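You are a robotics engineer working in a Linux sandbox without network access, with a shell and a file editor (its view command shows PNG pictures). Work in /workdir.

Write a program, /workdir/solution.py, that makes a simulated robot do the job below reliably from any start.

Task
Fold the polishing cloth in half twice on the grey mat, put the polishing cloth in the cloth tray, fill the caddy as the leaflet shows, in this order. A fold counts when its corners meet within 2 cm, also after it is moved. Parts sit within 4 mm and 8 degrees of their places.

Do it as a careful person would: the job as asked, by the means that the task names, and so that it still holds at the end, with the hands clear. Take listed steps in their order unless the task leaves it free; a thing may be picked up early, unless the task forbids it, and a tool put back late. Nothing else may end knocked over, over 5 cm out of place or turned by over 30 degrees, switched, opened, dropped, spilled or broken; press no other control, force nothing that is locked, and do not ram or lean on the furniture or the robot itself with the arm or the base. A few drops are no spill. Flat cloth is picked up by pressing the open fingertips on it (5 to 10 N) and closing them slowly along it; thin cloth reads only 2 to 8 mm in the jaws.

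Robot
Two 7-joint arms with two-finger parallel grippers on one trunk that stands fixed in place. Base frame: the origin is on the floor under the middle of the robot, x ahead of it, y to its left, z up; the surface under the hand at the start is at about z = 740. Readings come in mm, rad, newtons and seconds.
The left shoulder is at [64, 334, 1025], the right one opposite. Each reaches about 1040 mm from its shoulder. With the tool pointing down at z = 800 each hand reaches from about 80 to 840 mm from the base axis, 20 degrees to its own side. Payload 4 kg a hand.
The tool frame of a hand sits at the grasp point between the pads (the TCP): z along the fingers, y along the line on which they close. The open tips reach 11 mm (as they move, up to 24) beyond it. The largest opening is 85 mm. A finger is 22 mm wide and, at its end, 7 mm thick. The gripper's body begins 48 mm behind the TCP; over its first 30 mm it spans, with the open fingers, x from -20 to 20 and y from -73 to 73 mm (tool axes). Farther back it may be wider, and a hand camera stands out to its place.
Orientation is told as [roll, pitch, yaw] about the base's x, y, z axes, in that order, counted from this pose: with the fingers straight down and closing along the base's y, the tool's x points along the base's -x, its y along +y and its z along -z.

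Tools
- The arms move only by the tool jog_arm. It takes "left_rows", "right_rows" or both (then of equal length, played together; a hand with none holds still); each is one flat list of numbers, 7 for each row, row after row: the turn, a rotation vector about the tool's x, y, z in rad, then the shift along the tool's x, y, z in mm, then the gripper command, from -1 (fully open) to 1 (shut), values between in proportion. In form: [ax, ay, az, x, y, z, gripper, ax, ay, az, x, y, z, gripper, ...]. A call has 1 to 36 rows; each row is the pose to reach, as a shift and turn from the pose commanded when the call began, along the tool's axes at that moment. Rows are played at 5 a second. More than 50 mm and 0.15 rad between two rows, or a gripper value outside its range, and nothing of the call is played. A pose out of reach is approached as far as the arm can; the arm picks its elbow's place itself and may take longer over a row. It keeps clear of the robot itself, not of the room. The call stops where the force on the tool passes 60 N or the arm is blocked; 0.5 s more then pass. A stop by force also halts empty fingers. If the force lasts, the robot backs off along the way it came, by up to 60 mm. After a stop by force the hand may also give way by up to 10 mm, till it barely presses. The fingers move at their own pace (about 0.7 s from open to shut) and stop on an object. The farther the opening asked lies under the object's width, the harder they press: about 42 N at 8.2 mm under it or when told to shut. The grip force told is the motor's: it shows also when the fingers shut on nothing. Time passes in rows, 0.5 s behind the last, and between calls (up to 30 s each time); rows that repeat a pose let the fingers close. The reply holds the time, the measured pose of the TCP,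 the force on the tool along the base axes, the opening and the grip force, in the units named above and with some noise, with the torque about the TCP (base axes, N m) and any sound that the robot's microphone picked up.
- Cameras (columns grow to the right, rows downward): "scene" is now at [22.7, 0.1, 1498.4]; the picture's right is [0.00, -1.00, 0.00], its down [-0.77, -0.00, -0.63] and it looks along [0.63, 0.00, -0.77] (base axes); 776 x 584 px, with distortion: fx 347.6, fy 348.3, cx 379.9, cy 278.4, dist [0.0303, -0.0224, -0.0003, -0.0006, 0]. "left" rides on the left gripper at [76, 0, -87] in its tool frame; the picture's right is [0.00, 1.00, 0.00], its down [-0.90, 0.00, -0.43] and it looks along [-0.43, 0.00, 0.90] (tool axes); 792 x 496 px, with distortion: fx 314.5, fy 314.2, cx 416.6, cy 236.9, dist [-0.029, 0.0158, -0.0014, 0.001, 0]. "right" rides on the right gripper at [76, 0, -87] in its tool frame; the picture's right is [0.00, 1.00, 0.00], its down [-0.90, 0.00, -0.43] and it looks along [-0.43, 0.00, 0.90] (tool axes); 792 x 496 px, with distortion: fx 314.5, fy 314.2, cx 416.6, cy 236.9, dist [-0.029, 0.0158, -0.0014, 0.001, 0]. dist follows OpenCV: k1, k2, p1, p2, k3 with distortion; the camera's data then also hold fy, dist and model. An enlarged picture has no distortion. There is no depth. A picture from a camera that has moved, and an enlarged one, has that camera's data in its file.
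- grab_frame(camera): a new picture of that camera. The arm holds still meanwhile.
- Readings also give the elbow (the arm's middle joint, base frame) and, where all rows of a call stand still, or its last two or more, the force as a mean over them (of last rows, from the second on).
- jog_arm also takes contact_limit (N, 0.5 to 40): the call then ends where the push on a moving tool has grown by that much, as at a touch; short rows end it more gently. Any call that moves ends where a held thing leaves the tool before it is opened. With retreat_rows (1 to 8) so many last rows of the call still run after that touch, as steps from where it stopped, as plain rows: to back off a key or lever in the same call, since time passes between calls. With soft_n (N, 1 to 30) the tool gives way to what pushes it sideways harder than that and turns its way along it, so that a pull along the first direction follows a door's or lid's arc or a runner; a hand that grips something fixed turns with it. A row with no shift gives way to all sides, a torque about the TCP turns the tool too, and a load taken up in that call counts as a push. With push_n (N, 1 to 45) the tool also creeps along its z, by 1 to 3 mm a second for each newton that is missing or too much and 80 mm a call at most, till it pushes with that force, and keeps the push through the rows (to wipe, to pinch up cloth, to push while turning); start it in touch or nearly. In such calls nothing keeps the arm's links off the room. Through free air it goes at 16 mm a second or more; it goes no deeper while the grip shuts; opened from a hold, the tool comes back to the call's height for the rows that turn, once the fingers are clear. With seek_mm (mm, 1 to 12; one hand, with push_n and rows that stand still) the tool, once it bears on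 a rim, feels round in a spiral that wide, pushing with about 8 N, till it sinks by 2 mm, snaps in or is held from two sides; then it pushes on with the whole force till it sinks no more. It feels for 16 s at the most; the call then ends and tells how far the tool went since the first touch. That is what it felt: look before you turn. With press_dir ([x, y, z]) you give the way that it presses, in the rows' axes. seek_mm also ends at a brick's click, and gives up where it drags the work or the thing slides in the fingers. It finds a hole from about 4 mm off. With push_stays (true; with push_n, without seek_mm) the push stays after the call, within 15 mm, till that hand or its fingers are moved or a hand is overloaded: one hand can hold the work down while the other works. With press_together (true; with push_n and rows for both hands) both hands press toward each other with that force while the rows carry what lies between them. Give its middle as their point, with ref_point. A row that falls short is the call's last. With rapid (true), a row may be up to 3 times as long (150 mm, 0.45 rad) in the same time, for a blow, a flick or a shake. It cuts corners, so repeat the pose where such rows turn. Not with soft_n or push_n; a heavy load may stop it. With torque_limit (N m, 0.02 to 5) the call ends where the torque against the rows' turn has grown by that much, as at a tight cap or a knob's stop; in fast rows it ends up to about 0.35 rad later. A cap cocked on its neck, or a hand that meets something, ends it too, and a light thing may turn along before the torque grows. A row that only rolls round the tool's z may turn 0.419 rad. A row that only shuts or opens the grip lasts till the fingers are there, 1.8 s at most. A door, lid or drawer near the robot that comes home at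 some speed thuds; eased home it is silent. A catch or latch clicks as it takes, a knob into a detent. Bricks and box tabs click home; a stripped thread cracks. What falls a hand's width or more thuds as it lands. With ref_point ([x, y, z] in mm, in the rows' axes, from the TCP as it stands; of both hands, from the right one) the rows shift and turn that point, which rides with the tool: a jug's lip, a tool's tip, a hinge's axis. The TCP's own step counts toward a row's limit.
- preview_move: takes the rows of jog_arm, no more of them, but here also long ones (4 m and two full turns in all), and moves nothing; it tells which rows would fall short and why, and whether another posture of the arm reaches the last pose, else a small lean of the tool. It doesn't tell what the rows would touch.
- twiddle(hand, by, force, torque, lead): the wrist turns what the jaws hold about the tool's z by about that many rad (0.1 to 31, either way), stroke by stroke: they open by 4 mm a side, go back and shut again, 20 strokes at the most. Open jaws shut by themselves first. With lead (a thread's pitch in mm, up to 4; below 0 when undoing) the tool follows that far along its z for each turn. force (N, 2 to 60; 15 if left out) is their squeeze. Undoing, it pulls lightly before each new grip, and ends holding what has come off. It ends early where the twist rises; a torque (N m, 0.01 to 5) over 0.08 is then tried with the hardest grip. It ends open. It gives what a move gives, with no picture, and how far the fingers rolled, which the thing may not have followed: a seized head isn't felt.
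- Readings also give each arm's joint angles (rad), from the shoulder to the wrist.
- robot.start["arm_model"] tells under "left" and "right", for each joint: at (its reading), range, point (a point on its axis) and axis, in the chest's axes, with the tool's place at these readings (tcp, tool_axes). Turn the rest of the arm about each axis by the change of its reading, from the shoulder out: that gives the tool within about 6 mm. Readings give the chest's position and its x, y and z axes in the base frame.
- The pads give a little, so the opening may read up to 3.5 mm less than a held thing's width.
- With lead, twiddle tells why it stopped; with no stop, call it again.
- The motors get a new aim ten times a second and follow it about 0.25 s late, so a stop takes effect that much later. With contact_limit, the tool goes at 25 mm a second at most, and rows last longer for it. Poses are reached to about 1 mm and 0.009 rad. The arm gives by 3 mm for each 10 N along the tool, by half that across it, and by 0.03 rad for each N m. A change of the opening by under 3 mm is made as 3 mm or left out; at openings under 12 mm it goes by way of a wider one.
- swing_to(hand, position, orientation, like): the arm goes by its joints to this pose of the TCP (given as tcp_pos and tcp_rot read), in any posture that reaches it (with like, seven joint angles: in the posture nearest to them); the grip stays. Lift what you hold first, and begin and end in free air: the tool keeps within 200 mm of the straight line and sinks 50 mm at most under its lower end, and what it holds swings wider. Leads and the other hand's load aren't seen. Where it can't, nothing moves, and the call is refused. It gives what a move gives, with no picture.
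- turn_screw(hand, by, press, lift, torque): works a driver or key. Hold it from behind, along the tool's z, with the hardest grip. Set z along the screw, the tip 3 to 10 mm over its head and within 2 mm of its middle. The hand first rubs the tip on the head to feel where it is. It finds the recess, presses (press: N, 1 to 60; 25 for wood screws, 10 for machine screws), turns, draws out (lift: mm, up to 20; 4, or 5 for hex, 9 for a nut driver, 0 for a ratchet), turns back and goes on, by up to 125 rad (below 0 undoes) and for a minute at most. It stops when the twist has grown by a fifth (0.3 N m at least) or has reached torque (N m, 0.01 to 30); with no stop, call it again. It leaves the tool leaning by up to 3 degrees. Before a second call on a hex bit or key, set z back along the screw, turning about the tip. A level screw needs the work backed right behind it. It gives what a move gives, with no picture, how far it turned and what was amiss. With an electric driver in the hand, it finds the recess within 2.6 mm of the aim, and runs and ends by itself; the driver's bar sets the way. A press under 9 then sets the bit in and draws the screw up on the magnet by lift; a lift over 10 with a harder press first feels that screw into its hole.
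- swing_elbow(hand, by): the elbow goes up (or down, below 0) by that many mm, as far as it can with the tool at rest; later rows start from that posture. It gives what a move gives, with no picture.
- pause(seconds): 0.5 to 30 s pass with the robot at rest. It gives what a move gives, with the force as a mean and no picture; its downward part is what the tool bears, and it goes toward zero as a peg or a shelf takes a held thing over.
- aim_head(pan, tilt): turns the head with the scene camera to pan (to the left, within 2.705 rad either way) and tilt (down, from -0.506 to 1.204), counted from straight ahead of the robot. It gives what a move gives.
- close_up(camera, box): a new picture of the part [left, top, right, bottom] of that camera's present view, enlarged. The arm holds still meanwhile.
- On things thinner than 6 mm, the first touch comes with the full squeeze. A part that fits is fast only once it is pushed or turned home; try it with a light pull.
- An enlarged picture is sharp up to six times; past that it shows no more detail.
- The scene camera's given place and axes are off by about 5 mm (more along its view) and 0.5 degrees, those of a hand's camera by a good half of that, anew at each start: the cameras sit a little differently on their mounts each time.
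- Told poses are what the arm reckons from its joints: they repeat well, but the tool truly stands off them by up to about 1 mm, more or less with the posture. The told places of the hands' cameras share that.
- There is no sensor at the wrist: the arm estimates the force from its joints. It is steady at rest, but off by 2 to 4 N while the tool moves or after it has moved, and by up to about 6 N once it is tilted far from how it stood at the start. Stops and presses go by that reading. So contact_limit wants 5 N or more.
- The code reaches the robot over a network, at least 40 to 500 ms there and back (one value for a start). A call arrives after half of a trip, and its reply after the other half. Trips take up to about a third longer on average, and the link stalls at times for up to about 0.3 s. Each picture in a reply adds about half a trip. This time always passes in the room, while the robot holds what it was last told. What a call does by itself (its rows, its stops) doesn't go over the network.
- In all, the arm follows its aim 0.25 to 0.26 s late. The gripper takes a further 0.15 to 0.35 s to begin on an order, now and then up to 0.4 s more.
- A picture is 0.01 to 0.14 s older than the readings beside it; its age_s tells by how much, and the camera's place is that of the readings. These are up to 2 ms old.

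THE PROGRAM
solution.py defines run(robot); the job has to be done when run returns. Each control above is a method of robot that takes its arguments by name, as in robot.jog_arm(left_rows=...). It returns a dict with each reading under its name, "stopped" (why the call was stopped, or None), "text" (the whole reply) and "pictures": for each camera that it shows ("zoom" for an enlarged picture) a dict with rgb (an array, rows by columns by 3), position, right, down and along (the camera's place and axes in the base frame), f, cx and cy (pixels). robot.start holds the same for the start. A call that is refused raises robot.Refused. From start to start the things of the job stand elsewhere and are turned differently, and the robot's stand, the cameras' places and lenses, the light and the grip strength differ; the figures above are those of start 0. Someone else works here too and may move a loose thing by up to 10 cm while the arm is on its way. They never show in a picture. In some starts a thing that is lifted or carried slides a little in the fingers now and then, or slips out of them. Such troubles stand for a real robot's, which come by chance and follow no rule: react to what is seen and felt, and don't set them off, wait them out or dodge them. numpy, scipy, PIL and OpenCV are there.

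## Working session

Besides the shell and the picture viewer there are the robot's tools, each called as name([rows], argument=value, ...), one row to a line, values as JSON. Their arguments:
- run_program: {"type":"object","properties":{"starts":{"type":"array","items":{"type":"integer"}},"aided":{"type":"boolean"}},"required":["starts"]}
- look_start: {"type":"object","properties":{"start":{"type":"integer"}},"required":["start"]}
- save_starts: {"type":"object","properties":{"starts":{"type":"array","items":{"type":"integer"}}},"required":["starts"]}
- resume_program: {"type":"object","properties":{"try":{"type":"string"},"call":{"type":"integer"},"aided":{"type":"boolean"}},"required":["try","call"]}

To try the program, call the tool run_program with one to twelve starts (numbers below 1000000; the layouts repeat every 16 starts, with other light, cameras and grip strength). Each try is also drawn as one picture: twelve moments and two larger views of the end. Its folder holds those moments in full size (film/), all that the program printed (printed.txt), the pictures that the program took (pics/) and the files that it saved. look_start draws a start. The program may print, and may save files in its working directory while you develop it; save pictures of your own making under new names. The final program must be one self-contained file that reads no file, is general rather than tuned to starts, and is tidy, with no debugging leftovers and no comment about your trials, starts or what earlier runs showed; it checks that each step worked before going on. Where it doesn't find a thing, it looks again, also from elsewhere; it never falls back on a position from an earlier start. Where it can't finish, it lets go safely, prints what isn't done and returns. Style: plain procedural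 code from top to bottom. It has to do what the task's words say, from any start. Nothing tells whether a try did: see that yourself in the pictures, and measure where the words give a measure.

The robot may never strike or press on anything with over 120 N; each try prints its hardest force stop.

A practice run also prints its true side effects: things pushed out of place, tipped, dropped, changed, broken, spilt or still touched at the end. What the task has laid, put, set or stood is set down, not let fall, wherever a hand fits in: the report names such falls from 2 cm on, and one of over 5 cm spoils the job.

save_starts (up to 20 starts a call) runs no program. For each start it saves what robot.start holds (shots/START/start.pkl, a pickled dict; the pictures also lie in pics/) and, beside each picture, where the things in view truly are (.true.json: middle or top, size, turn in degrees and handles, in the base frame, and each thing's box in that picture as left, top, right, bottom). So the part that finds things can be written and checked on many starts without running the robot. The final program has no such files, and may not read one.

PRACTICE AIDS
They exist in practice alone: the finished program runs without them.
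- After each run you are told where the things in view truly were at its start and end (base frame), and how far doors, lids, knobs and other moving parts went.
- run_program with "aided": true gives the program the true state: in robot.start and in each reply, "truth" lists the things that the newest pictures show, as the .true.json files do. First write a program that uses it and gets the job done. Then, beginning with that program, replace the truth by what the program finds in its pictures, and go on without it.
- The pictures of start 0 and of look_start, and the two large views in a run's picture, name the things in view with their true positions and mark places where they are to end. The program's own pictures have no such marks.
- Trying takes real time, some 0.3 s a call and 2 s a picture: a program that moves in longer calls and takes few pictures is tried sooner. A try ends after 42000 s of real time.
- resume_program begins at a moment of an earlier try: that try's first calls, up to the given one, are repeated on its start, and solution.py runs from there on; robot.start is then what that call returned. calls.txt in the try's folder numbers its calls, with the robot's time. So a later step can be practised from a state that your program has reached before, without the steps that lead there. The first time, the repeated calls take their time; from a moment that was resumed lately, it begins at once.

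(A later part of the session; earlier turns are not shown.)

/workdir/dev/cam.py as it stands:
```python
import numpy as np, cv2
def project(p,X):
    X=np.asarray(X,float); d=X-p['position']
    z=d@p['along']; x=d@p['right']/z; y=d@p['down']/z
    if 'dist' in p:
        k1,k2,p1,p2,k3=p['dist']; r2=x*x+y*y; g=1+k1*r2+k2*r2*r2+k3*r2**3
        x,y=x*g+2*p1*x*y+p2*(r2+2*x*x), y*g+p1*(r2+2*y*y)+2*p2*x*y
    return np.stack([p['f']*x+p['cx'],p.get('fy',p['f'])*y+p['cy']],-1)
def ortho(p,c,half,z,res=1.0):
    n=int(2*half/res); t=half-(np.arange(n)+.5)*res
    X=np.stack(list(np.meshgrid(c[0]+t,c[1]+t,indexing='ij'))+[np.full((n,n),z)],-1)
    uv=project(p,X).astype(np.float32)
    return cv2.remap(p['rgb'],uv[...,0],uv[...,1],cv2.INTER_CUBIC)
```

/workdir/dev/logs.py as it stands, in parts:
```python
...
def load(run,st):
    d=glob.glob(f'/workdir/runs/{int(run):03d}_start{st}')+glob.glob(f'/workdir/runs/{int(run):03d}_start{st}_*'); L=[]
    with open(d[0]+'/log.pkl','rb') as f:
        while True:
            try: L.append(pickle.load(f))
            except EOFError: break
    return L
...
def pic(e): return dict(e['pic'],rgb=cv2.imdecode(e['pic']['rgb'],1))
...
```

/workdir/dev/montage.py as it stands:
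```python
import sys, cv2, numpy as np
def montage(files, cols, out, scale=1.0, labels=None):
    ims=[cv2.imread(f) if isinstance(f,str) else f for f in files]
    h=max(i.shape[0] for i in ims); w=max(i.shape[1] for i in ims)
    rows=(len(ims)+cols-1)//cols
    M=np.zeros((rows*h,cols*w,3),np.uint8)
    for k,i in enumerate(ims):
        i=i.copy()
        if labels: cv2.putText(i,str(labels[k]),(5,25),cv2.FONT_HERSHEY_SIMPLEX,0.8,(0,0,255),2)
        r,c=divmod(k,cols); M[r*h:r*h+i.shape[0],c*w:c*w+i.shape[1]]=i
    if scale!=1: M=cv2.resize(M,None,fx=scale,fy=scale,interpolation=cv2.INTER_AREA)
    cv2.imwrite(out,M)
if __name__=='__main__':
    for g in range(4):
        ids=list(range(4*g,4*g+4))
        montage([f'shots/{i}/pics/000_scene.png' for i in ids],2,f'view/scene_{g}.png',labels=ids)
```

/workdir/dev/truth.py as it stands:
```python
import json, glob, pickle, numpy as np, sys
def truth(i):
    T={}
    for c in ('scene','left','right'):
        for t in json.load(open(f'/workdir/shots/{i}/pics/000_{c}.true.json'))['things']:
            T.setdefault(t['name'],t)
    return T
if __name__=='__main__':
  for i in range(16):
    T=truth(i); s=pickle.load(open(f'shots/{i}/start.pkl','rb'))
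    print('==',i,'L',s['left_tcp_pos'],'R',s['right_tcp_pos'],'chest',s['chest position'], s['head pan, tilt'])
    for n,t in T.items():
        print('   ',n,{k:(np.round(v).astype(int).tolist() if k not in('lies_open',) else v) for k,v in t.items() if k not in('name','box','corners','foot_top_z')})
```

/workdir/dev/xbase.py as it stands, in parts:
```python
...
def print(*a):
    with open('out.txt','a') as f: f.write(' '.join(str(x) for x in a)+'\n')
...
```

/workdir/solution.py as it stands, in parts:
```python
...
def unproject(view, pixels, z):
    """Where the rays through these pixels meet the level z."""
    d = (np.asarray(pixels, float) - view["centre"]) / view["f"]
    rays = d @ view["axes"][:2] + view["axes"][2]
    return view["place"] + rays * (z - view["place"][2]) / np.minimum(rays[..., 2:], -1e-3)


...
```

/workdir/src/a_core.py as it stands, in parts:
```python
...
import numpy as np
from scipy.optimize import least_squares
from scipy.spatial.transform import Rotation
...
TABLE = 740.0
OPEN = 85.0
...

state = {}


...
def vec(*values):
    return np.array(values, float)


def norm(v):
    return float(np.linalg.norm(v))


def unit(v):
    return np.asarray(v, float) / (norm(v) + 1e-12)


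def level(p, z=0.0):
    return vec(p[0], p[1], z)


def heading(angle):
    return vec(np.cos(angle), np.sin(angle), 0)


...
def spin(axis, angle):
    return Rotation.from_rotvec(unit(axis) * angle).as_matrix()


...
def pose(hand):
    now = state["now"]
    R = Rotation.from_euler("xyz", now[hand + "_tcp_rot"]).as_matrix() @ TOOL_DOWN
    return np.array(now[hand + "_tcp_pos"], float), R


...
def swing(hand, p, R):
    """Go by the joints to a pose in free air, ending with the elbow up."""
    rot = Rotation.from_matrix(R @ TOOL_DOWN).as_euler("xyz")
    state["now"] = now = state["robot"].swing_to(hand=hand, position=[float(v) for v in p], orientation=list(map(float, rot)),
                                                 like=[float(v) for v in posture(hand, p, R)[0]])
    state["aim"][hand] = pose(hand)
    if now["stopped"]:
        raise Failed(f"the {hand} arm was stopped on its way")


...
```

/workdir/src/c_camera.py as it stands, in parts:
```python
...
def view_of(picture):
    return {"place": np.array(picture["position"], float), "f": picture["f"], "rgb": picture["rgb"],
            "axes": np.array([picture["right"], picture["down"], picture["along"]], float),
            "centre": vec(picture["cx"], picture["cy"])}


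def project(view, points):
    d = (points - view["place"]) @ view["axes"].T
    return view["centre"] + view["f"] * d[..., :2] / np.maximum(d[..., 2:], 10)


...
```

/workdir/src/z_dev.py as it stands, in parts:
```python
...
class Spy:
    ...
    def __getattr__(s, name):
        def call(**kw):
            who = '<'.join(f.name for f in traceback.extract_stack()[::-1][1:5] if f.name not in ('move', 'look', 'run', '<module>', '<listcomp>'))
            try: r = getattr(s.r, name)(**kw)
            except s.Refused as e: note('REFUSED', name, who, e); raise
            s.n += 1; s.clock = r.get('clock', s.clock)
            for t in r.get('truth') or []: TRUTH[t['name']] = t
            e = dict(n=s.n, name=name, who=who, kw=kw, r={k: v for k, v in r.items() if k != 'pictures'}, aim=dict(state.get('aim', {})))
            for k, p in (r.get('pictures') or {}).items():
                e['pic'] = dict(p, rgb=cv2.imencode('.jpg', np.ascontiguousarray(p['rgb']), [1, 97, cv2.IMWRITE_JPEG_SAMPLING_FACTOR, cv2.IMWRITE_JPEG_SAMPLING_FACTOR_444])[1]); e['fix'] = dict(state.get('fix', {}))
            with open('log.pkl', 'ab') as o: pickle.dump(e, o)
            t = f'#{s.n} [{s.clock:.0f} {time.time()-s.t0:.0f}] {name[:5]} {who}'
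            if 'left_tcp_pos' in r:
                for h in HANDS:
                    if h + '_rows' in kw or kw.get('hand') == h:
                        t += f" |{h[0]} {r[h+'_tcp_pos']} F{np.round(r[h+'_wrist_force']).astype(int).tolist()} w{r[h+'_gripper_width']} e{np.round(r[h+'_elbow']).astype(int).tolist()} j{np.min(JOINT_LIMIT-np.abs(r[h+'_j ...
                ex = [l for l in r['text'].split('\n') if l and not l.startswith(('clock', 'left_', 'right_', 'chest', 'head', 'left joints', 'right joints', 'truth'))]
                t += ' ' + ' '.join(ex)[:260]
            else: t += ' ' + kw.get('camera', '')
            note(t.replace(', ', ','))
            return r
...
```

run_program(starts=[7], aided=true)

```text
start 7: the program ran to its end; ended at 40 s after 23 calls; force stops 0; side effects: none; picture: runs/012_start7/film.png
truly, at the start (base frame, mm): polishing cloth middle [526.0, 1.0, 758.0], its own corners [[611.0, 1.0, 743.0], [557.0, -70.0, 742.0], [436.0, 12.0, 741.0], [528.0, 118.0, 741.0]], 24% lying open; grey mat top [648.0, -35.0, 740.0], turned -90.0 degrees; tray top [518.0, 300.0, 744.0], turned -90.0 degrees; four-hole caddy middle [581.0, -228.0, 754.0], turned 171.0 degrees; cleaner bottle middle [330.0, -181.0, 796.0], turned -71.0 degrees; dust blower middle [566.0, -425.0, 804.0], turned -157.0 degrees; swab tube middle [428.0, -218.0, 782.0], turned -147.0 degrees; lens brush middle [401.0, -381.0, 748.0], turned 116.0 degrees; cloth tray middle [518.0, 300.0, 751.0], turned -90.0 degrees
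truly, at the end (base frame, mm): polishing cloth middle [526.0, 1.0, 758.0], its own corners [[611.0, 1.0, 743.0], [557.0, -70.0, 742.0], [436.0, 12.0, 741.0], [528.0, 118.0, 741.0]], 24% lying open; grey mat top [648.0, -35.0, 740.0], turned -90.0 degrees; tray top [518.0, 300.0, 744.0], turned -90.0 degrees; four-hole caddy middle [581.0, -228.0, 754.0], turned 171.0 degrees; cleaner bottle middle [330.0, -181.0, 796.0], turned -71.0 degrees; dust blower middle [566.0, -425.0, 804.0], turned -157.0 degrees; swab tube middle [428.0, -218.0, 782.0], turned -147.0 degrees; lens brush middle [401.0, -381.0, 748.0], turned 116.0 degrees; caddy leaflet middle [862.0, -211.0, 873.0], turned -92.0 degrees; cloth tray middle [518.0, 300.0, 751.0], turned -90.0 degrees; scrap tray middle [588.0, 530.0, 754.0], turned -90.0 degrees
```

```bash
cd /workdir; cut -c1-200 runs/012_start7/out.txt | grep -v close; python3 dev/logs.py 12 7 0.62 3 "[3,4,5,6,7,8,1,10,12]"
```

```text
#1 [1 4] aim_h start_up<experiment 
#2 [1 7] grab_ start_up<experiment scene
#3 [4 18] jog_a experiment |l [420.0,330.2,1019.6] F[0,-1,2] w85.2 e[126,361,1439] j-0.01 |r [429.9,-220.1,1019.6] F[0,0,0] w85.2 e[129,-202,1420] j-0.01 
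#4 [13 49] swing swing<experiment |l [330.4,419.9,1000.3] F[0,-1,0] w85.2 e[59,335,1446] j0.52 
#5 [22 82] swing swing<experiment |r [400.0,-250.1,1000.6] F[2,0,0] w85.2 e[123,-320,1441] j0.68 
#8 [25 95] jog_a experiment |r [209.5,-330.9,999.2] F[1,0,0] w85.2 e[-84,-358,1419] j0.24 
#15 [29 118] jog_a experiment |r [505.2,-227.4,999.8] F[0,0,0] w85.2 e[217,-297,1414] j0.81 
#17 [31 127] jog_a experiment |r [531.0,-227.7,899.6] F[0,-1,0] w85.2 e[276,-286,1383] j0.92 
#19 [38 153] swing swing<experiment |r [565.9,-254.7,929.8] F[2,0,2] w85.2 e[341,-159,1287] j0.45 
#20 [40 160] jog_a experiment |r [566.2,-275.0,849.8] F[2,0,2] w85.2 e[365,-151,1253] j0.61 
9
```

View /workdir/view/a.png

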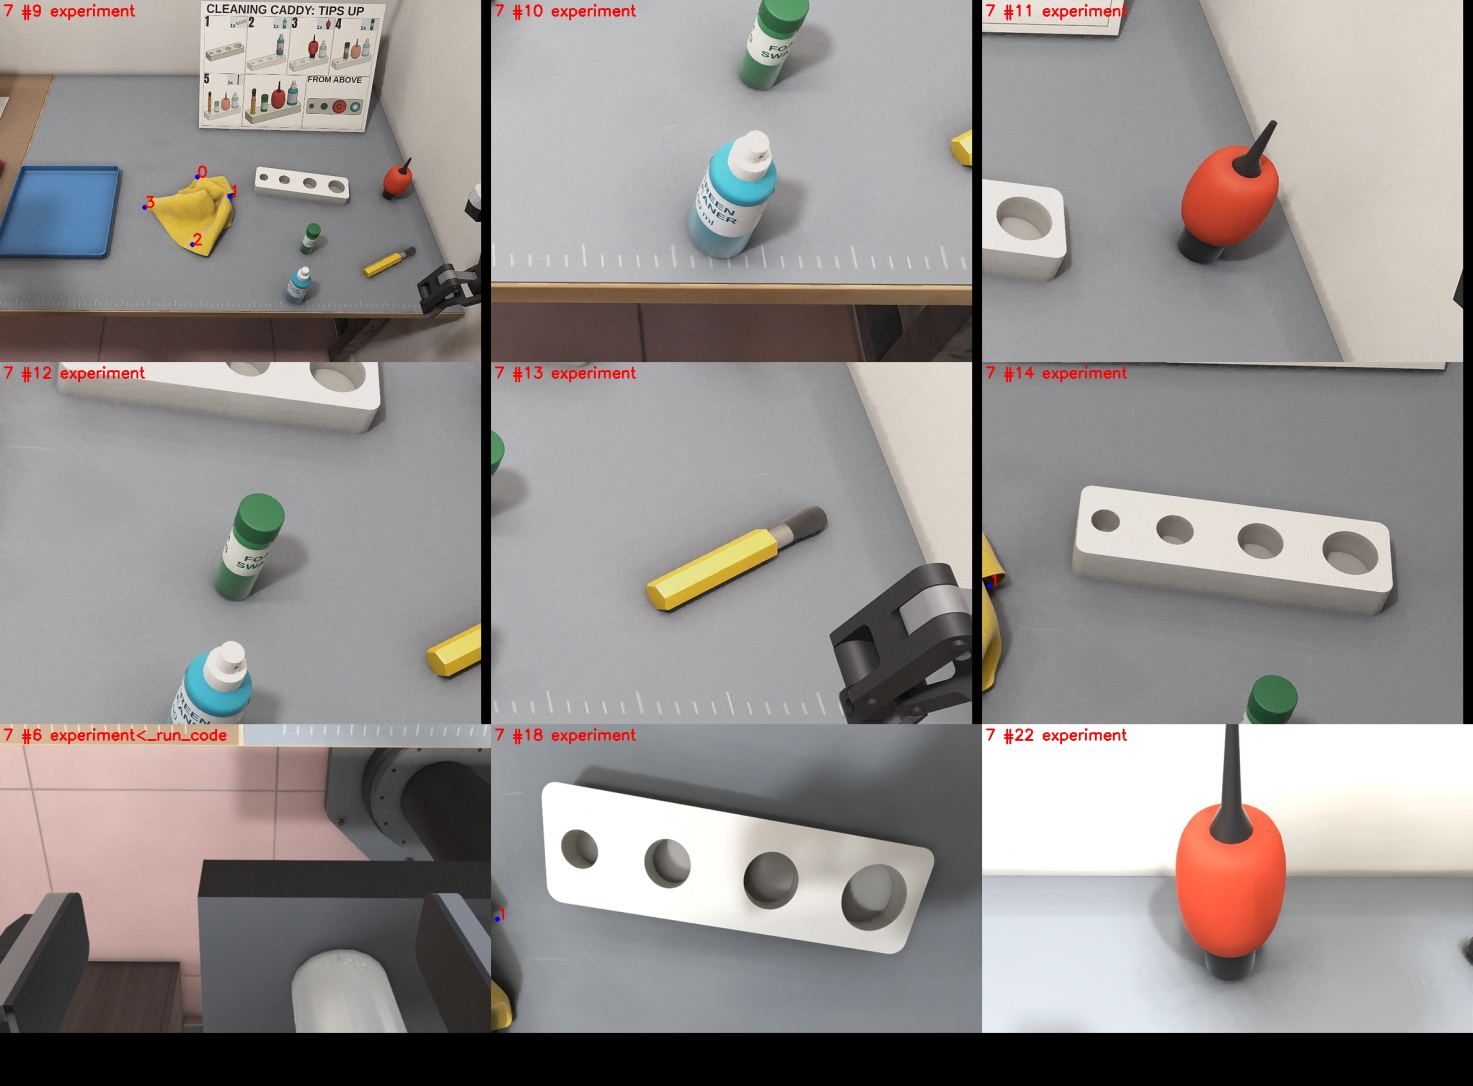

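```bash
cd /workdir; cat > dev/dl.py <<'E'
import sys,importlib; sys.path.insert(0,'/workdir'); sys.path.insert(0,'/workdir/dev')
import glob
exec(''.join(open(f).read() for f in sorted(glob.glob('/workdir/src/[a-y]_*.py'))),globals())
from logs import load,starts,pic,tr
from montage import montage
from truth import truth
def note(*a): print(*[np.round(x,2) if isinstance(x,(float,np.ndarray)) else x for x in a])
def V(e): return view_of(pic(e))
def bgr(v): return np.ascontiguousarray(v['rgb'][...,::-1])
def show(ims,cols=3,scale=1,lab=None): montage(ims,cols,'/workdir/view/a.png',scale,lab)
E
cat > /tmp/m.py <<'E'
exec(open('/workdir/dev/dl.py').read())
L={e['n']:e for e in load(12,7)}; T=truth(7)
ims=[]
def side(v,foot,axis,res=.25,H=140,W=40):
    a=unit(np.cross(foot-v['place'],axis)); 
    hs=np.arange(H,-14,-res); ws=np.arange(-W,W,res)
    P=foot+hs[:,None,None]*axis+ws[None,:,None]*a
    uv=project(v,P).astype(np.float32); im=cv2.remap(bgr(v),uv[...,0],uv[...,1],cv2.INTER_CUBIC)
    for h in range(0,H,10): y=int((H-h)/res); cv2.line(im,(0,y),(25,y),(0,0,255)); cv2.putText(im,str(h),(26,y+4),0,.4,(0,0,255))
    for w in range(-30,31,10): x=int((w+W)/res); cv2.line(im,(x,0),(x,20),(0,0,255))
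    print('elev',np.degrees(np.arcsin(unit(v['place']-foot-axis*50)@axis)))
    return im
for n,k in (('cleaner bottle',21),('dust blower',22),('dust blower',11),('swab tube',12)):
    ims.append(side(V(L[k]),level(T[n]['centre'],740),Z))
t=T['lens brush']; ax=heading(np.radians(t['yaw']+180)); ims.append(side(V(L[13]),vec(*t['centre'])-ax*62.5,ax))
show(ims,5)
t=T['four-hole caddy']; ax=heading(np.radians(t['yaw']+90)); b=np.cross(Z,ax); v=V(L[18]); res=.2
P=level(t['centre'],768)+np.arange(-115,115,res)[None,:,None]*ax+np.arange(-40,40,res)[:,None,None]*b
uv=project(v,P).astype(np.float32); g=cv2.remap(cv2.cvtColor(v['rgb'],cv2.COLOR_RGB2GRAY),uv[...,0],uv[...,1],cv2.INTER_CUBIC)
n,lab,st,ce=cv2.connectedComponentsWithStats((g<175).astype(np.uint8))
for s,c in zip(st[1:],ce[1:]):
    if s[4]>500: print(s[2:4]*res, c*res-[115,40], 2*np.sqrt(s[4]/np.pi)*res)
print(cv2.boundingRect((g>175).astype(np.uint8))*np.array(res))
E
python3 /tmp/m.py
```

```text
elev 35.09002544550781
elev 45.59644895106356
elev 45.684897591395426
elev 56.90092780121666
elev -32.82749413621089
[230.  80.] [20.72991352 -5.4310358 ] 98.03894325024089
[30.8 31. ] [16.75994193  4.37518013] 30.776425427904755
[25.2 25.2] [-40.97787748   4.43597357] 24.98691143691702
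[19.6 19.6] [-88.22740642   4.75390374] 19.51802427974616
[  8.   14.4 210.   60.6]
```

View /workdir/view/a.png

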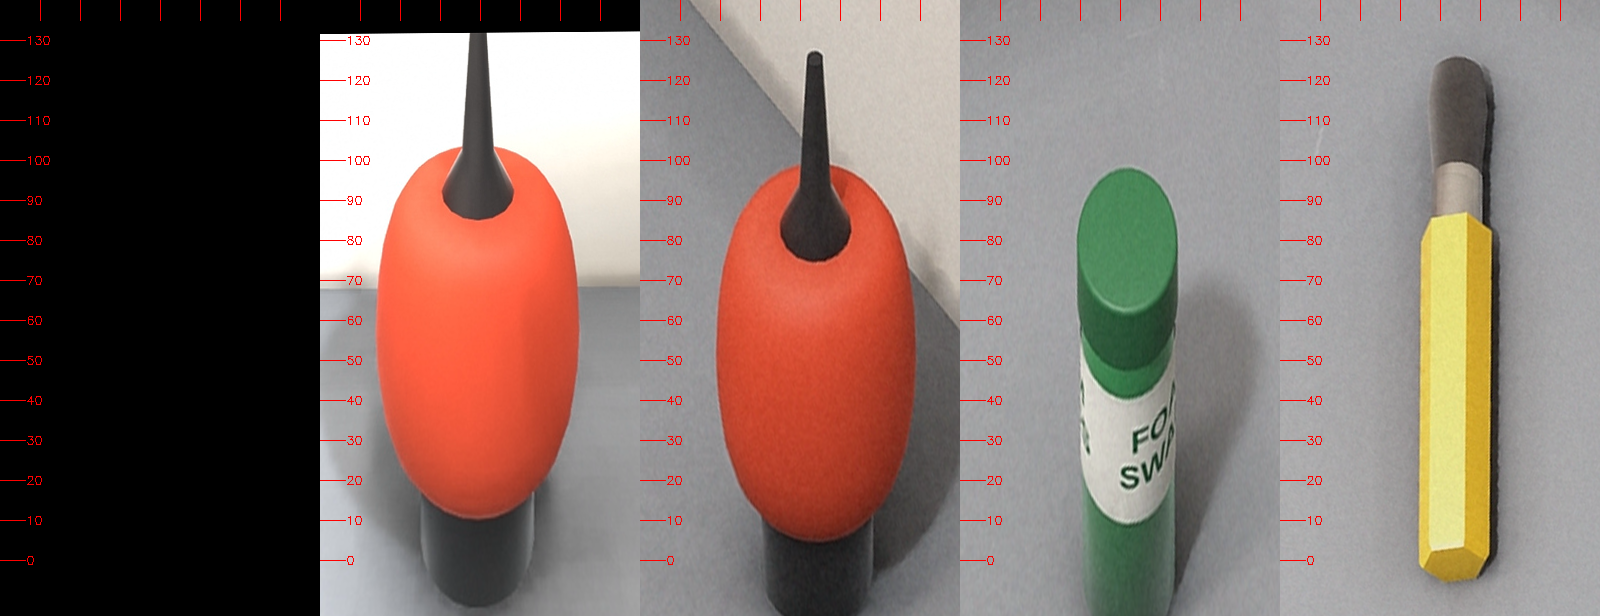

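```bash
cd /workdir; cat > /tmp/m.py <<'E'
exec(open('/workdir/dev/dl.py').read())
L={e['n']:e for e in load(12,7)}; T=truth(7)
v=V(L[7]); state['now']=L[5]['r']; p,R=pose('right')
im=bgr(v).copy()
for s in (1,-1):
    for yy,c in ((42.6,(0,0,255)),(49.6,(0,255,0))):
        P=p+np.array([[11,s*yy,-26],[11,s*yy,11],[-11,s*yy,11],[-11,s*yy,-26]])@R.T
        cv2.polylines(im,[np.round(project(v,P)*16).astype(np.int32)],False,c,1,cv2.LINE_AA,4)
t=T['four-hole caddy']; ax=heading(np.radians(t['yaw']+90)); b=np.cross(Z,ax); v=V(L[18]); res=.3
P=level(t['centre'],768)+np.arange(-120,120,res)[None,:,None]*ax+np.arange(-40,40,res)[:,None,None]*b
uv=project(v,P).astype(np.float32); g=cv2.remap(bgr(v),uv[...,0],uv[...,1],cv2.INTER_CUBIC)
v=V(L[14]);uv=project(v,P).astype(np.float32); g2=cv2.remap(bgr(v),uv[...,0],uv[...,1],cv2.INTER_CUBIC)
for x in range(0,800,33): pass
print(ax, R@X)
show([im,np.vstack([g,g2])],2)
E
python3 /tmp/m.py
```

```text
[-0.15643447 -0.98768834  0.        ] [ 0.99999155 -0.00359264 -0.002     ]
```

View /workdir/view/a.png

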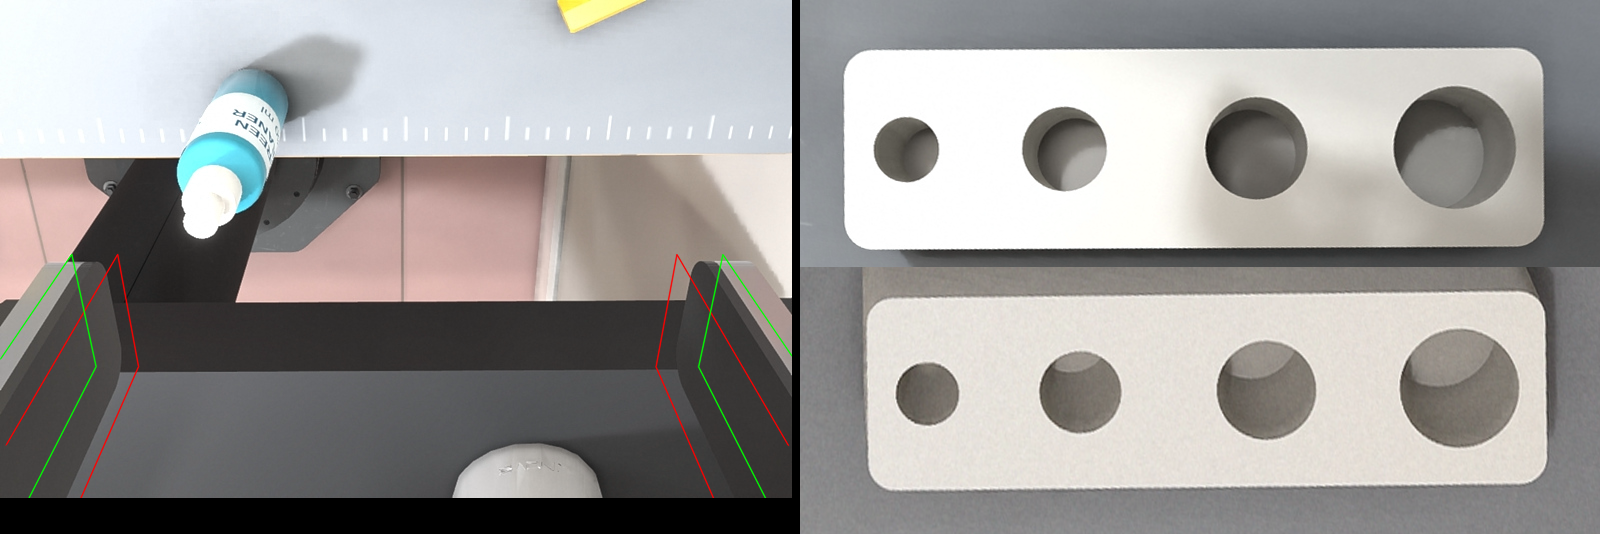

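```bash
cd /workdir
cat > src/c_camera.py <<'E'


# ---------------------------------------------------------------- cameras

def view_of(picture):
    return {"place": np.array(picture["position"], float), "f": picture["f"], "rgb": picture["rgb"],
            "axes": np.array([picture["right"], picture["down"], picture["along"]], float),
            "centre": vec(picture["cx"], picture["cy"])}


def project(view, points):
    d = (points - view["place"]) @ view["axes"].T
    return view["centre"] + view["f"] * d[..., :2] / np.maximum(d[..., 2:], 10)


def unproject(view, pixels, z):
    """Where the rays through these pixels meet the level z."""
    d = (np.asarray(pixels, float) - view["centre"]) / view["f"]
    rays = d @ view["axes"][:2] + view["axes"][2]
    return view["place"] + rays * (z - view["place"][2]) / np.minimum(rays[..., 2:], -1e-3)


def sample(view, image, points):
    pixels = project(view, points).astype(np.float32)
    return cv2.remap(image, pixels[..., 0], pixels[..., 1], cv2.INTER_LINEAR, borderMode=cv2.BORDER_REPLICATE)


def grid(xs, ys, z):
    return np.stack(np.broadcast_arrays(xs[:, None], ys[None, :], z), axis=-1)


def corrected(view, fix):
    """The view with its camera shifted and turned (in its own axes) to where it truly sits."""
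    return dict(view, place=view["place"] + fix[:3] @ view["axes"],
                axes=Rotation.from_rotvec(fix[3:]).as_matrix() @ view["axes"])


def look(camera, centre, radius):
    """An enlarged picture of the ball round centre, with its colours balanced on what is grey."""
    whole = state["cameras"][camera]
    if camera != "scene":
        p, R = pose(camera)
        whole = dict(whole, place=p + R @ whole["place"], axes=whole["axes"] @ R.T)
    size = vec(*whole["rgb"].shape[1::-1])
    reach = radius * whole["f"] / max((centre - whole["place"]) @ whole["axes"][2], 1)
    half = size / 2 * np.clip(2 * reach / size[1], 1 / 6, 1)
    middle = np.clip(project(whole, centre), half, size - half)
    box = [int(v) for v in (*(middle - half), *(middle + half))]
    picture = state["robot"].close_up(camera=camera, box=box)["pictures"]["zoom"]
    return develop(corrected(view_of(picture), state["fix"][camera]))


def develop(view):
    rgb = cv2.GaussianBlur(view["rgb"].astype(np.float32) + 4, (0, 0), 0.8)
    few = rgb[::6, ::6].reshape(-1, 3)
    grey = few[(few.min(axis=1) > 0.72 * few.max(axis=1)) & (few.min(axis=1) > 70)]
    rgb /= np.median(grey, axis=0) if len(grey) > 50 else 150
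    hue, saturation, value = cv2.split(cv2.cvtColor(rgb, cv2.COLOR_RGB2HSV))
    return dict(view, hue=hue, saturation=saturation, value=value, tone=np.log(rgb.min(axis=2)))


def evidence(view, colour):
    """For each pixel, from -1 to 1, whether it has that colour; 0 where it is too dark to tell."""
    hue, spread, saturation = COLOURS[colour]
    near = (spread - np.abs((view["hue"] - hue + 180) % 360 - 180)) / 5
    sure = np.clip((view["value"] - 0.25) / 0.15, 0, 1)
    return np.clip(np.minimum(near, (view["saturation"] - saturation) / 0.1), -1, 1) * sure


def blobs(mask, bridge=1):
    """The pixels (column, row) of each patch of a mask, the largest first."""
    joined = cv2.dilate(mask.astype(np.uint8), np.ones((bridge, bridge), np.uint8))
    _, labels, stats, _ = cv2.connectedComponentsWithStats(joined)
    found = [np.argwhere((labels == k) & mask)[:, ::-1] for k in 1 + np.argsort(-stats[1:, 4])[:10]]
    return sorted((pixels for pixels in found if len(pixels) > 25), key=len, reverse=True)


def best_fit(score, guess, steps):
    """The numbers near guess that give the highest score, and that score."""
    guess, steps = np.array(guess, float), np.array(steps, float)
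    for size in (1.0, -0.3):
        start = np.vstack([np.zeros(len(guess)), size * np.eye(len(guess))])
        fit = minimize(lambda q: -score(guess + q * steps), start[0], method="Nelder-Mead",
                       options={"initial_simplex": start, "xatol": 0.02, "fatol": 1e9, "maxfev": 250})
        guess = guess + fit.x * steps
    return guess, -fit.fun


def contrast(view, points, outward, reach):
    """From -1 to 1, how much darker the picture is just outside these edge points than inside."""
    steps = (reach * 0.45 ** np.arange(4))[:, None, None] * outward
    drop = sample(view, view["tone"], points - steps) - sample(view, view["tone"], points + steps)
    return float(np.mean(np.tanh(drop / 0.25)))


def calibrate_hand_camera(hand):
    """Find where the camera truly sits from the edges of the open fingers against the mat."""
    p, R = pose(hand)
    state["fix"][hand] = np.zeros(6)
    view = look(hand, p + 4 * R[:, 2], 36)
    edges = [((x, side * OPEN / 2, 11), (0, 0, -1)) for side in (1, -1) for x in np.linspace(-6, 6, 12)]
    edges += [((-11, side * OPEN / 2, z), (1, 0, 0)) for side in (1, -1) for z in np.linspace(-12, 5, 12)]
    points, inward = np.swapaxes(edges, 0, 1) @ R.T
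    shifts = [np.zeros(3), 6 * Z, -6 * Z, 4 * Y, -4 * Y]
    for reach in (14, 3):
        def score(shift):
            return contrast(corrected(view, vec(*shift, 0, 0, 0)), p + points, inward, reach) - (norm(shift) / 60) ** 2
        shift, quality = max((best_fit(score, shift, [reach / 5] * 3) for shift in shifts), key=lambda fit: fit[1])
        shifts = [shift]
    note('handcal', hand, shift, quality) #dbg
    if quality > 0.4:
        state["fix"][hand] = vec(*shift, 0, 0, 0)
    return quality > 0.4
E
cat > src/d_things.py <<'E'


# ---------------------------------------------------------------- finding the things

def axes_along(axis):
    """A rotation whose z lies along axis."""
    x = unit(np.cross(axis, Y if abs(axis[1]) < 0.8 else Z))
    return np.column_stack([x, np.cross(axis, x), axis])


def rings(profile):
    turn = np.linspace(0, 2 * np.pi, 20, endpoint=False)
    return np.vstack([np.column_stack([r * np.cos(turn), r * np.sin(turn), h + 0 * turn]) for h, r in profile])


def rounded(half_x, half_y, radius, z):
    turn = np.concatenate([np.linspace(k, k + 1, 4) for k in range(4)]) * np.pi / 2
    signs = np.repeat([(1, 1), (-1, 1), (-1, -1), (1, -1)], 4, axis=0)
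    flat = signs * vec(half_x - radius, half_y - radius) + radius * np.column_stack([np.cos(turn), np.sin(turn)])
    return np.column_stack([flat, np.full(16, z)])


def matcher(view, colour, pieces, pixels, margin):
    """A score from 0 to 1 for how well a model, put at a place and turned, covers a patch of its colour.

    The model is a row of convex pieces along its z, each coloured, black, white or of no sure shade.
    """
    low = np.maximum(pixels.min(axis=0) - margin, 0).astype(int)
    high = (pixels.max(axis=0) + margin).astype(int)
    window = np.s_[low[1]:high[1], low[0]:high[0]]
    own, value = evidence(view, colour)[window], view["value"][window]
    dark = np.clip((0.55 - value) / 0.1, -1, 1)
    white = np.clip((value - 1.1) / 0.15, -1, 1) * (own < 0)
    shades = ("background", "colour", "black", "white", "unsure")
    gains = np.stack([0 * own, own, 0.4 * dark, 0.2 * white, 0.4 * np.maximum(own, 0)]).astype(np.float32)
    shrink = min(1.0, 200 / max(own.shape))
    gains = np.stack([cv2.resize(gain, None, fx=shrink, fy=shrink, interpolation=cv2.INTER_AREA) for gain in gains])
    total = np.maximum(gains[1], 0).sum() + 1

    def score(place, R):
        canvas = np.zeros(gains.shape[1:], np.uint8)
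        facing = (view["place"] - place) @ R[:, 2] > 50
        for shade, points in pieces if facing else pieces[::-1]:
            outline = (project(view, place + points @ R.T) - low + 0.5) * shrink - 0.5
            hull = cv2.convexHull(np.clip(outline * 16, -3e4, 3e4).astype(np.int32))
            cv2.fillConvexPoly(canvas, hull, shades.index(shade), shift=4)
        return float(np.take_along_axis(gains, canvas[None], 0).sum() / total)
    return score


def part_matcher(view, name, pixels, scale):
    pieces = [(shade, rings(profile)) for shade, profile in PARTS[name]["shape"]]
    score = matcher(view, PARTS[name]["colour"], pieces, pixels, 45 * scale)
    return lambda foot, axis: score(foot, axes_along(axis))


def lying(name, x, y, angle):
    """The foot and axis of a part that lies on its side with its grip at x, y."""
    part = PARTS[name]
    axis = unit(heading(angle) + part["slope"] * Z)
    return vec(x, y, TABLE + part["width"] / 2) - part["middle"] * axis, axis


def on_mat(p, margin=0.0):
    """Whether a place is on the mat and not behind the leaflet."""
    eye, (left, right) = state["cameras"]["scene"]["place"], state["leaflet"]
    hidden = all(np.cross(b - a, p - a)[2] > 0 for a, b in ((left, right), (eye, right), (left, eye))[1:]) and \
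        np.cross(right - left, p - left)[2] > -margin * norm(right - left)
    return not hidden and p[0] > state["front"] + margin and state["wall"] + margin < p[1] < state["wall"] + MAT[1]


def find_part(view, name):
    """The part's foot and axis, standing or lying, or None if the view doesn't show it."""
    part, best = PARTS[name], (0.5, None)
    middle = unproject(view, np.array(view["rgb"].shape[1::-1]) / 2, TABLE + 40)
    bridge = int(30 * view["f"] / norm(middle - view["place"])) if part["label"] else 3
    for pixels in blobs(evidence(view, part["colour"]) > 0.3, bridge):
        centre = (pixels.min(axis=0) + pixels.max(axis=0)) / 2
        upright_at, flat_at = (unproject(view, centre, TABLE + z) for z in (part["middle"], part["width"] / 2))
        scale = view["f"] / ((upright_at - view["place"]) @ view["axes"][2])
        if not (on_mat(upright_at, -25) and 0.15 < len(pixels) / scale ** 2 / (part["width"] * 2 * part["middle"]) < 1.8):
            continue
        score = part_matcher(view, name, pixels, scale)
        (x, y), quality = best_fit(lambda q: score(vec(*q, TABLE), Z), upright_at[:2], (5, 5))
        fits = [(quality + 0.03, (vec(x, y, TABLE), Z))]
        angle = max(np.arange(24) * np.pi / 12, key=lambda angle: score(*lying(name, *flat_at[:2], angle)))
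        for flip in (0, np.pi):
            q, quality = best_fit(lambda q: score(*lying(name, *q)), (*flat_at[:2], angle + flip), (4, 4, 0.1))
            fits.append((quality, lying(name, *q)))
        note('part', name, upright_at, *[fit[0] for fit in fits]) #dbg
        best = max([best] + fits, key=lambda fit: fit[0])
    return best[1]


def caddy_edges():
    """Points on the edges of the caddy's top, and the ways off the top from them."""
    edges = [(vec(x, s * CADDY[1] / 2, 0), s * Y) for s in (1, -1) for x in np.linspace(-92, 92, 32)]
    edges += [(vec(s * CADDY[0] / 2, y, 0), s * X) for s in (1, -1) for y in np.linspace(-20, 20, 10)]
    for part in PARTS.values():
        centre, diameter = part["hole"]
        edges += [(centre * X + heading(a) * diameter / 2, -heading(a)) for a in np.arange(24) * np.pi / 12]
    return np.swapaxes(edges, 0, 1)


def find_caddy(view, near=None):
    """The middle of the caddy's top and the bearing of its largest hole, or None."""
    points, outward = caddy_edges()
    top = TABLE + CADDY[2]
    xs, ys = np.arange(state["front"] - 40, state["front"] + 560, 3), np.arange(state["wall"] - 40, state["wall"] + 720, 3)
    if near is not None:
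        xs, ys = (np.arange(c - 270, c + 270, 3) for c in near[:2])
    slopes = np.gradient(cv2.GaussianBlur(sample(view, view["tone"], grid(xs, ys, top)), (0, 0), 0.9))
    slopes = [slope / (np.hypot(*slopes) + 0.04) for slope in slopes]
    guesses = []
    for angle in np.arange(72) * np.pi / 36:
        cells, ways = (np.round(points @ spin(Z, angle).T / 3).astype(int) + 37).T, outward @ spin(Z, angle).T
        response = 0
        for k in range(2):
            stencil = np.zeros((75, 75), np.float32)
            np.add.at(stencil, (cells[0], cells[1]), -ways[:, k])
            response = response + cv2.filter2D(slopes[k], -1, stencil, borderType=cv2.BORDER_CONSTANT)
        i, j = np.unravel_index(response.argmax(), response.shape)
        guesses.append((response[i, j], xs[i], ys[j], angle))
    q = max(guesses)[1:]
    for reach in (6, 2):
        q, quality = best_fit(lambda q: contrast(view, vec(*q[:2], top) + points @ spin(Z, q[2]).T, outward @ spin(Z, q[2]).T, reach),
                              q, (reach / 3, reach / 3, reach / 200))
    note('caddy', q, quality, max(guesses)[0] / len(points)) #dbg
    return (vec(*q[:2], top), q[2]) if quality > 0.25 else None


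def find_tray(view):
    """The middle of the blue tray on the mat and its turn, or None."""
    pieces = [("colour", np.vstack([rounded(TRAY[0] / 2, TRAY[0] / 2, 10, z) for z in (0, TRAY[1])]))]
    for pixels in blobs(evidence(view, "blue") > 0.3, 5)[:3]:
        (x, y), sides, _ = cv2.minAreaRect(unproject(view, pixels, TABLE + TRAY[1] / 2)[:, :2].astype(np.float32))
        if all(0.85 < side / TRAY[0] < 1.25 for side in sides):
            score = matcher(view, "blue", pieces, pixels, 20)
            q, quality = best_fit(lambda q: score(vec(*q[:2], TABLE), spin(Z, q[2])), (x, y, 0), (4, 4, 0.03))
            note('tray', q, quality) #dbg
            return vec(*q[:2], TABLE), q[2]
    return None


def find_bounds(view, tray):
    """Note the table's front edge, the wall on the right and the foot of the leaflet."""
    def sharpest(places, tones):
        return places[np.argmax(np.abs(np.median(np.gradient(tones, axis=0), axis=1)))]

    xs = np.arange(tray[0] - 330, tray[0] - TRAY[0] / 2 - 20, 2)
    state["front"] = front = sharpest(xs, sample(view, view["saturation"], grid(xs, tray[1] - np.arange(0, 600, 5), TABLE)))
    ys = np.arange(tray[1] - 900, tray[1] - 680, 2)
    state["wall"] = sharpest(ys, sample(view, view["tone"], grid(front + np.arange(20, 500, 5), ys, TABLE)).T)
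    xs, ys = np.arange(front + 250, front + MAT[0] - 20, 4), np.arange(state["wall"] + 12, state["wall"] + MAT[1] - 20, 4)
    tone = sample(view, view["tone"], grid(xs, ys, TABLE))
    paper = (tone > np.median(tone) + 0.2).astype(np.uint8)
    paper = cv2.morphologyEx(paper, cv2.MORPH_CLOSE, np.ones((9, 9), np.uint8))
    patches = blobs(cv2.morphologyEx(paper, cv2.MORPH_OPEN, np.ones((5, 41), np.uint8)) > 0)
    state["dbg"] = tone, paper #dbg
    back = front + MAT[0]
    state["leaflet"] = vec(back, ys[-1], TABLE), vec(back, ys[0], TABLE)
E
python3 - <<'E'
s=open('/workdir/src/a_core.py').read()
s=s.replace("import least_squares","import least_squares, minimize")
s=s.replace('''state = {}
''','''MAT = (690, 910)
TRAY = (230, 22)
CADDY = (204, 58, 28)
COLOURS = {"teal": (185, 17, 0.27), "red": (9, 16, 0.55), "green": (135, 32, 0.27), "yellow": (48, 14, 0.38), "blue": (209, 13, 0.33)}
# In the leaflet's order. Shapes are rings (height, radius) from the foot up; a hole is (place along the caddy, diameter).
PARTS = {
    "cleaner bottle": {
        "colour": "teal", "width": 34, "middle": 44, "grip": 72, "slope": 0, "label": True, "hole": (76, 35.6),
        "shape": [("colour", [(0, 17), (26, 17)]), ("unsure", [(26, 17), (66, 17)]), ("colour", [(66, 17), (82, 17), (88, 11)]),
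                  ("white", [(88, 9.5), (101, 9.5), (112, 6.5)])]},
    "dust blower": {
        "colour": "red", "width": 50, "middle": 57, "grip": 60, "slope": 0.2, "label": False, "hole": (18, 29.6),
        "shape": [("black", [(0, 14), (26, 14)]),
                  ("colour", [(26, 14), (33, 20), (44, 24), (57, 25), (70, 24), (80, 20), (88, 10)]),
                  ("black", [(88, 9), (98, 4)]), ("black", [(98, 4), (128, 2)])]},
    "swab tube": {
        "colour": "green", "width": 24, "middle": 42, "grip": 72, "slope": 0, "label": True, "hole": (-38, 24.6),
        "shape": [("colour", [(0, 11.5), (30, 11.5)]), ("white", [(30, 11.5), (60, 11.5)]), ("colour", [(60, 11.5), (69, 11.5)]),
                  ("colour", [(69, 12.5), (84, 12.5)])]},
    "lens brush": {
        "colour": "yellow", "width": 16, "middle": 42, "grip": 64, "slope": 0, "label": False, "hole": (-84, 19),
        "shape": [("colour", [(0, 8.6), (84, 8.6)]), ("unsure", [(84, 6), (98, 6)]), ("black", [(98, 6), (115, 7.5), (125, 5)])]},
}

state = {}
''')
open('/workdir/src/a_core.py','w').write(s)
E
cat > /tmp/m.py <<'E'
exec(open('/workdir/dev/dl.py').read())
import time
L={e['n']:e for e in load(12,7)}; T=truth(7)
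state['cameras']={'scene':V(L[2])}
v=develop(V(L[9])); tray=find_tray(v); find_bounds(v,tray[0]); print(state['front'],state['wall'])
t=time.time(); print(find_caddy(v),time.time()-t)
ims=[]
def over(v,name,foot,axis):
    im=bgr(v).copy()
    for sh,pr in PARTS[name]['shape']:
        cv2.polylines(im,[cv2.convexHull((project(v,foot+rings(pr)@axes_along(axis).T)*16).astype(np.int32))],True,(255,0,255),1,cv2.LINE_AA,4)
    c=project(v,foot+60*axis).astype(int); c=np.clip(c,200,[576,384]); return im[c[1]-200:c[1]+200,c[0]-200:c[0]+200]
for n,k in zip(PARTS,(10,11,12,13)):
    t=time.time(); r=find_part(v,n); note(n,*r,time.time()-t,T[n]['centre'])
    w=develop(V(L[k])); r=find_part(w,n); note(*r); ims.append(over(w,n,*r))
show(ims,4)
E
python3 /tmp/m.py
```

```text
tray [ 5.2195e+02  3.0017e+02 -2.0000e-02] 0.96
297.94888011010414 -493.8346545275847
caddy [ 577.95 -228.91    4.55] 0.67 0.83204705
(array([ 577.94527472, -228.91205271,  768.        ]), np.float64(4.546094951401735)) 2.6145436763763428
part cleaner bottle [ 331.49 -183.99  784.  ] 0.45 -0.84 -0.85Traceback (most recent call last):
  File "/tmp/m.py", line 14, in <module>
    t=time.time(); r=find_part(v,n); note(n,*r,time.time()-t,T[n]['centre'])
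                                     ~~~~^^^^^^^^^^^^^^^^^^^^^^^^^^^^^^^^^^^
TypeError: Value after * must be an iterable, not NoneType
```

```bash
cd /workdir; sed -i 's/part, best = PARTS\[name\], (0.5, None)/part, best = PARTS[name], (0.35, None)/' src/d_things.py; cat >> /tmp/m.py <<'E'
w=develop(V(L[10])); c=(slice(180,450),slice(290,490))
ims.append(cv2.resize(((evidence(w,'teal')[c]+1)*127).astype(np.uint8),None,fx=1.48,fy=1.48)[...,None].repeat(3,2))
ims.append(cv2.resize(((np.clip(w['saturation'][c],0,1))*255).astype(np.uint8),None,fx=1.48,fy=1.48)[...,None].repeat(3,2))
ims.append(cv2.resize((state['dbg'][1]*255)[::-1,::-1],None,fx=1.8,fy=1.8)[...,None].repeat(3,2))
print(w['hue'][[260,300,350,380,400],390],w['saturation'][[260,300,350,380,400],390])
show(ims,4)
E
python3 /tmp/m.py
```

```text
tray [ 5.2195e+02  3.0017e+02 -2.0000e-02] 0.96
297.94888011010414 -493.8346545275847
caddy [ 577.95 -228.91    4.55] 0.67 0.83204705
(array([ 577.94527472, -228.91205271,  768.        ]), np.float64(4.546094951401735)) 2.731633186340332
part cleaner bottle [ 331.49 -183.99  784.  ] 0.45 -0.84 -0.85
cleaner bottle [ 331.26 -181.87  740.  ] [0. 0. 1.] 0.27 [330.0, -181.0, 796.0]
part cleaner bottle [ 331.21 -184.49  784.  ] 0.47 -0.96 -0.85
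[ 330.53 -181.95  740.  ] [0. 0. 1.]
part dust blower [ 561.12 -426.19  797.  ] 1.06 0.81 0.72
part dust blower [ 821.81 -202.26  797.  ] -0.71 -0.21 -0.5
dust blower [ 560.96 -425.97  740.  ] [0. 0. 1.] 0.4 [566.0, -425.0, 804.0]
part dust blower [ 561.27 -426.76  797.  ] 1.08 0.76 0.68
[ 560.67 -425.94  740.  ] [0. 0. 1.]
part swab tube [ 430.13 -222.66  782.  ] 0.55 -0.16 -0.3
swab tube [ 426.78 -219.38  740.  ] [0. 0. 1.] 0.2 [428.0, -218.0, 782.0]
part swab tube [ 430.69 -223.65  782.  ] 0.71 -0.02 -0.16
[ 426.58 -218.86  740.  ] [0. 0. 1.]
part lens brush [ 370.98 -345.57  782.  ] 0.29 1.0 0.83
part lens brush [ 807.24 -138.25  782.  ] -1.22 -1.03 -1.18
lens brush [ 369.07 -324.17  748.  ] [ 0.43 -0.9   0.  ] 0.36 [401.0, -381.0, 748.0]
part lens brush [ 370.51 -345.66  782.  ] 0.2 0.95 0.77
[ 369.08 -323.28  748.  ] [ 0.42 -0.91  0.  ]
[ 38.96591  186.50406  322.72195   52.139458 191.78969 ] [0.03989718 0.5669202  0.00375633 0.01336992 0.1304074 ]
```

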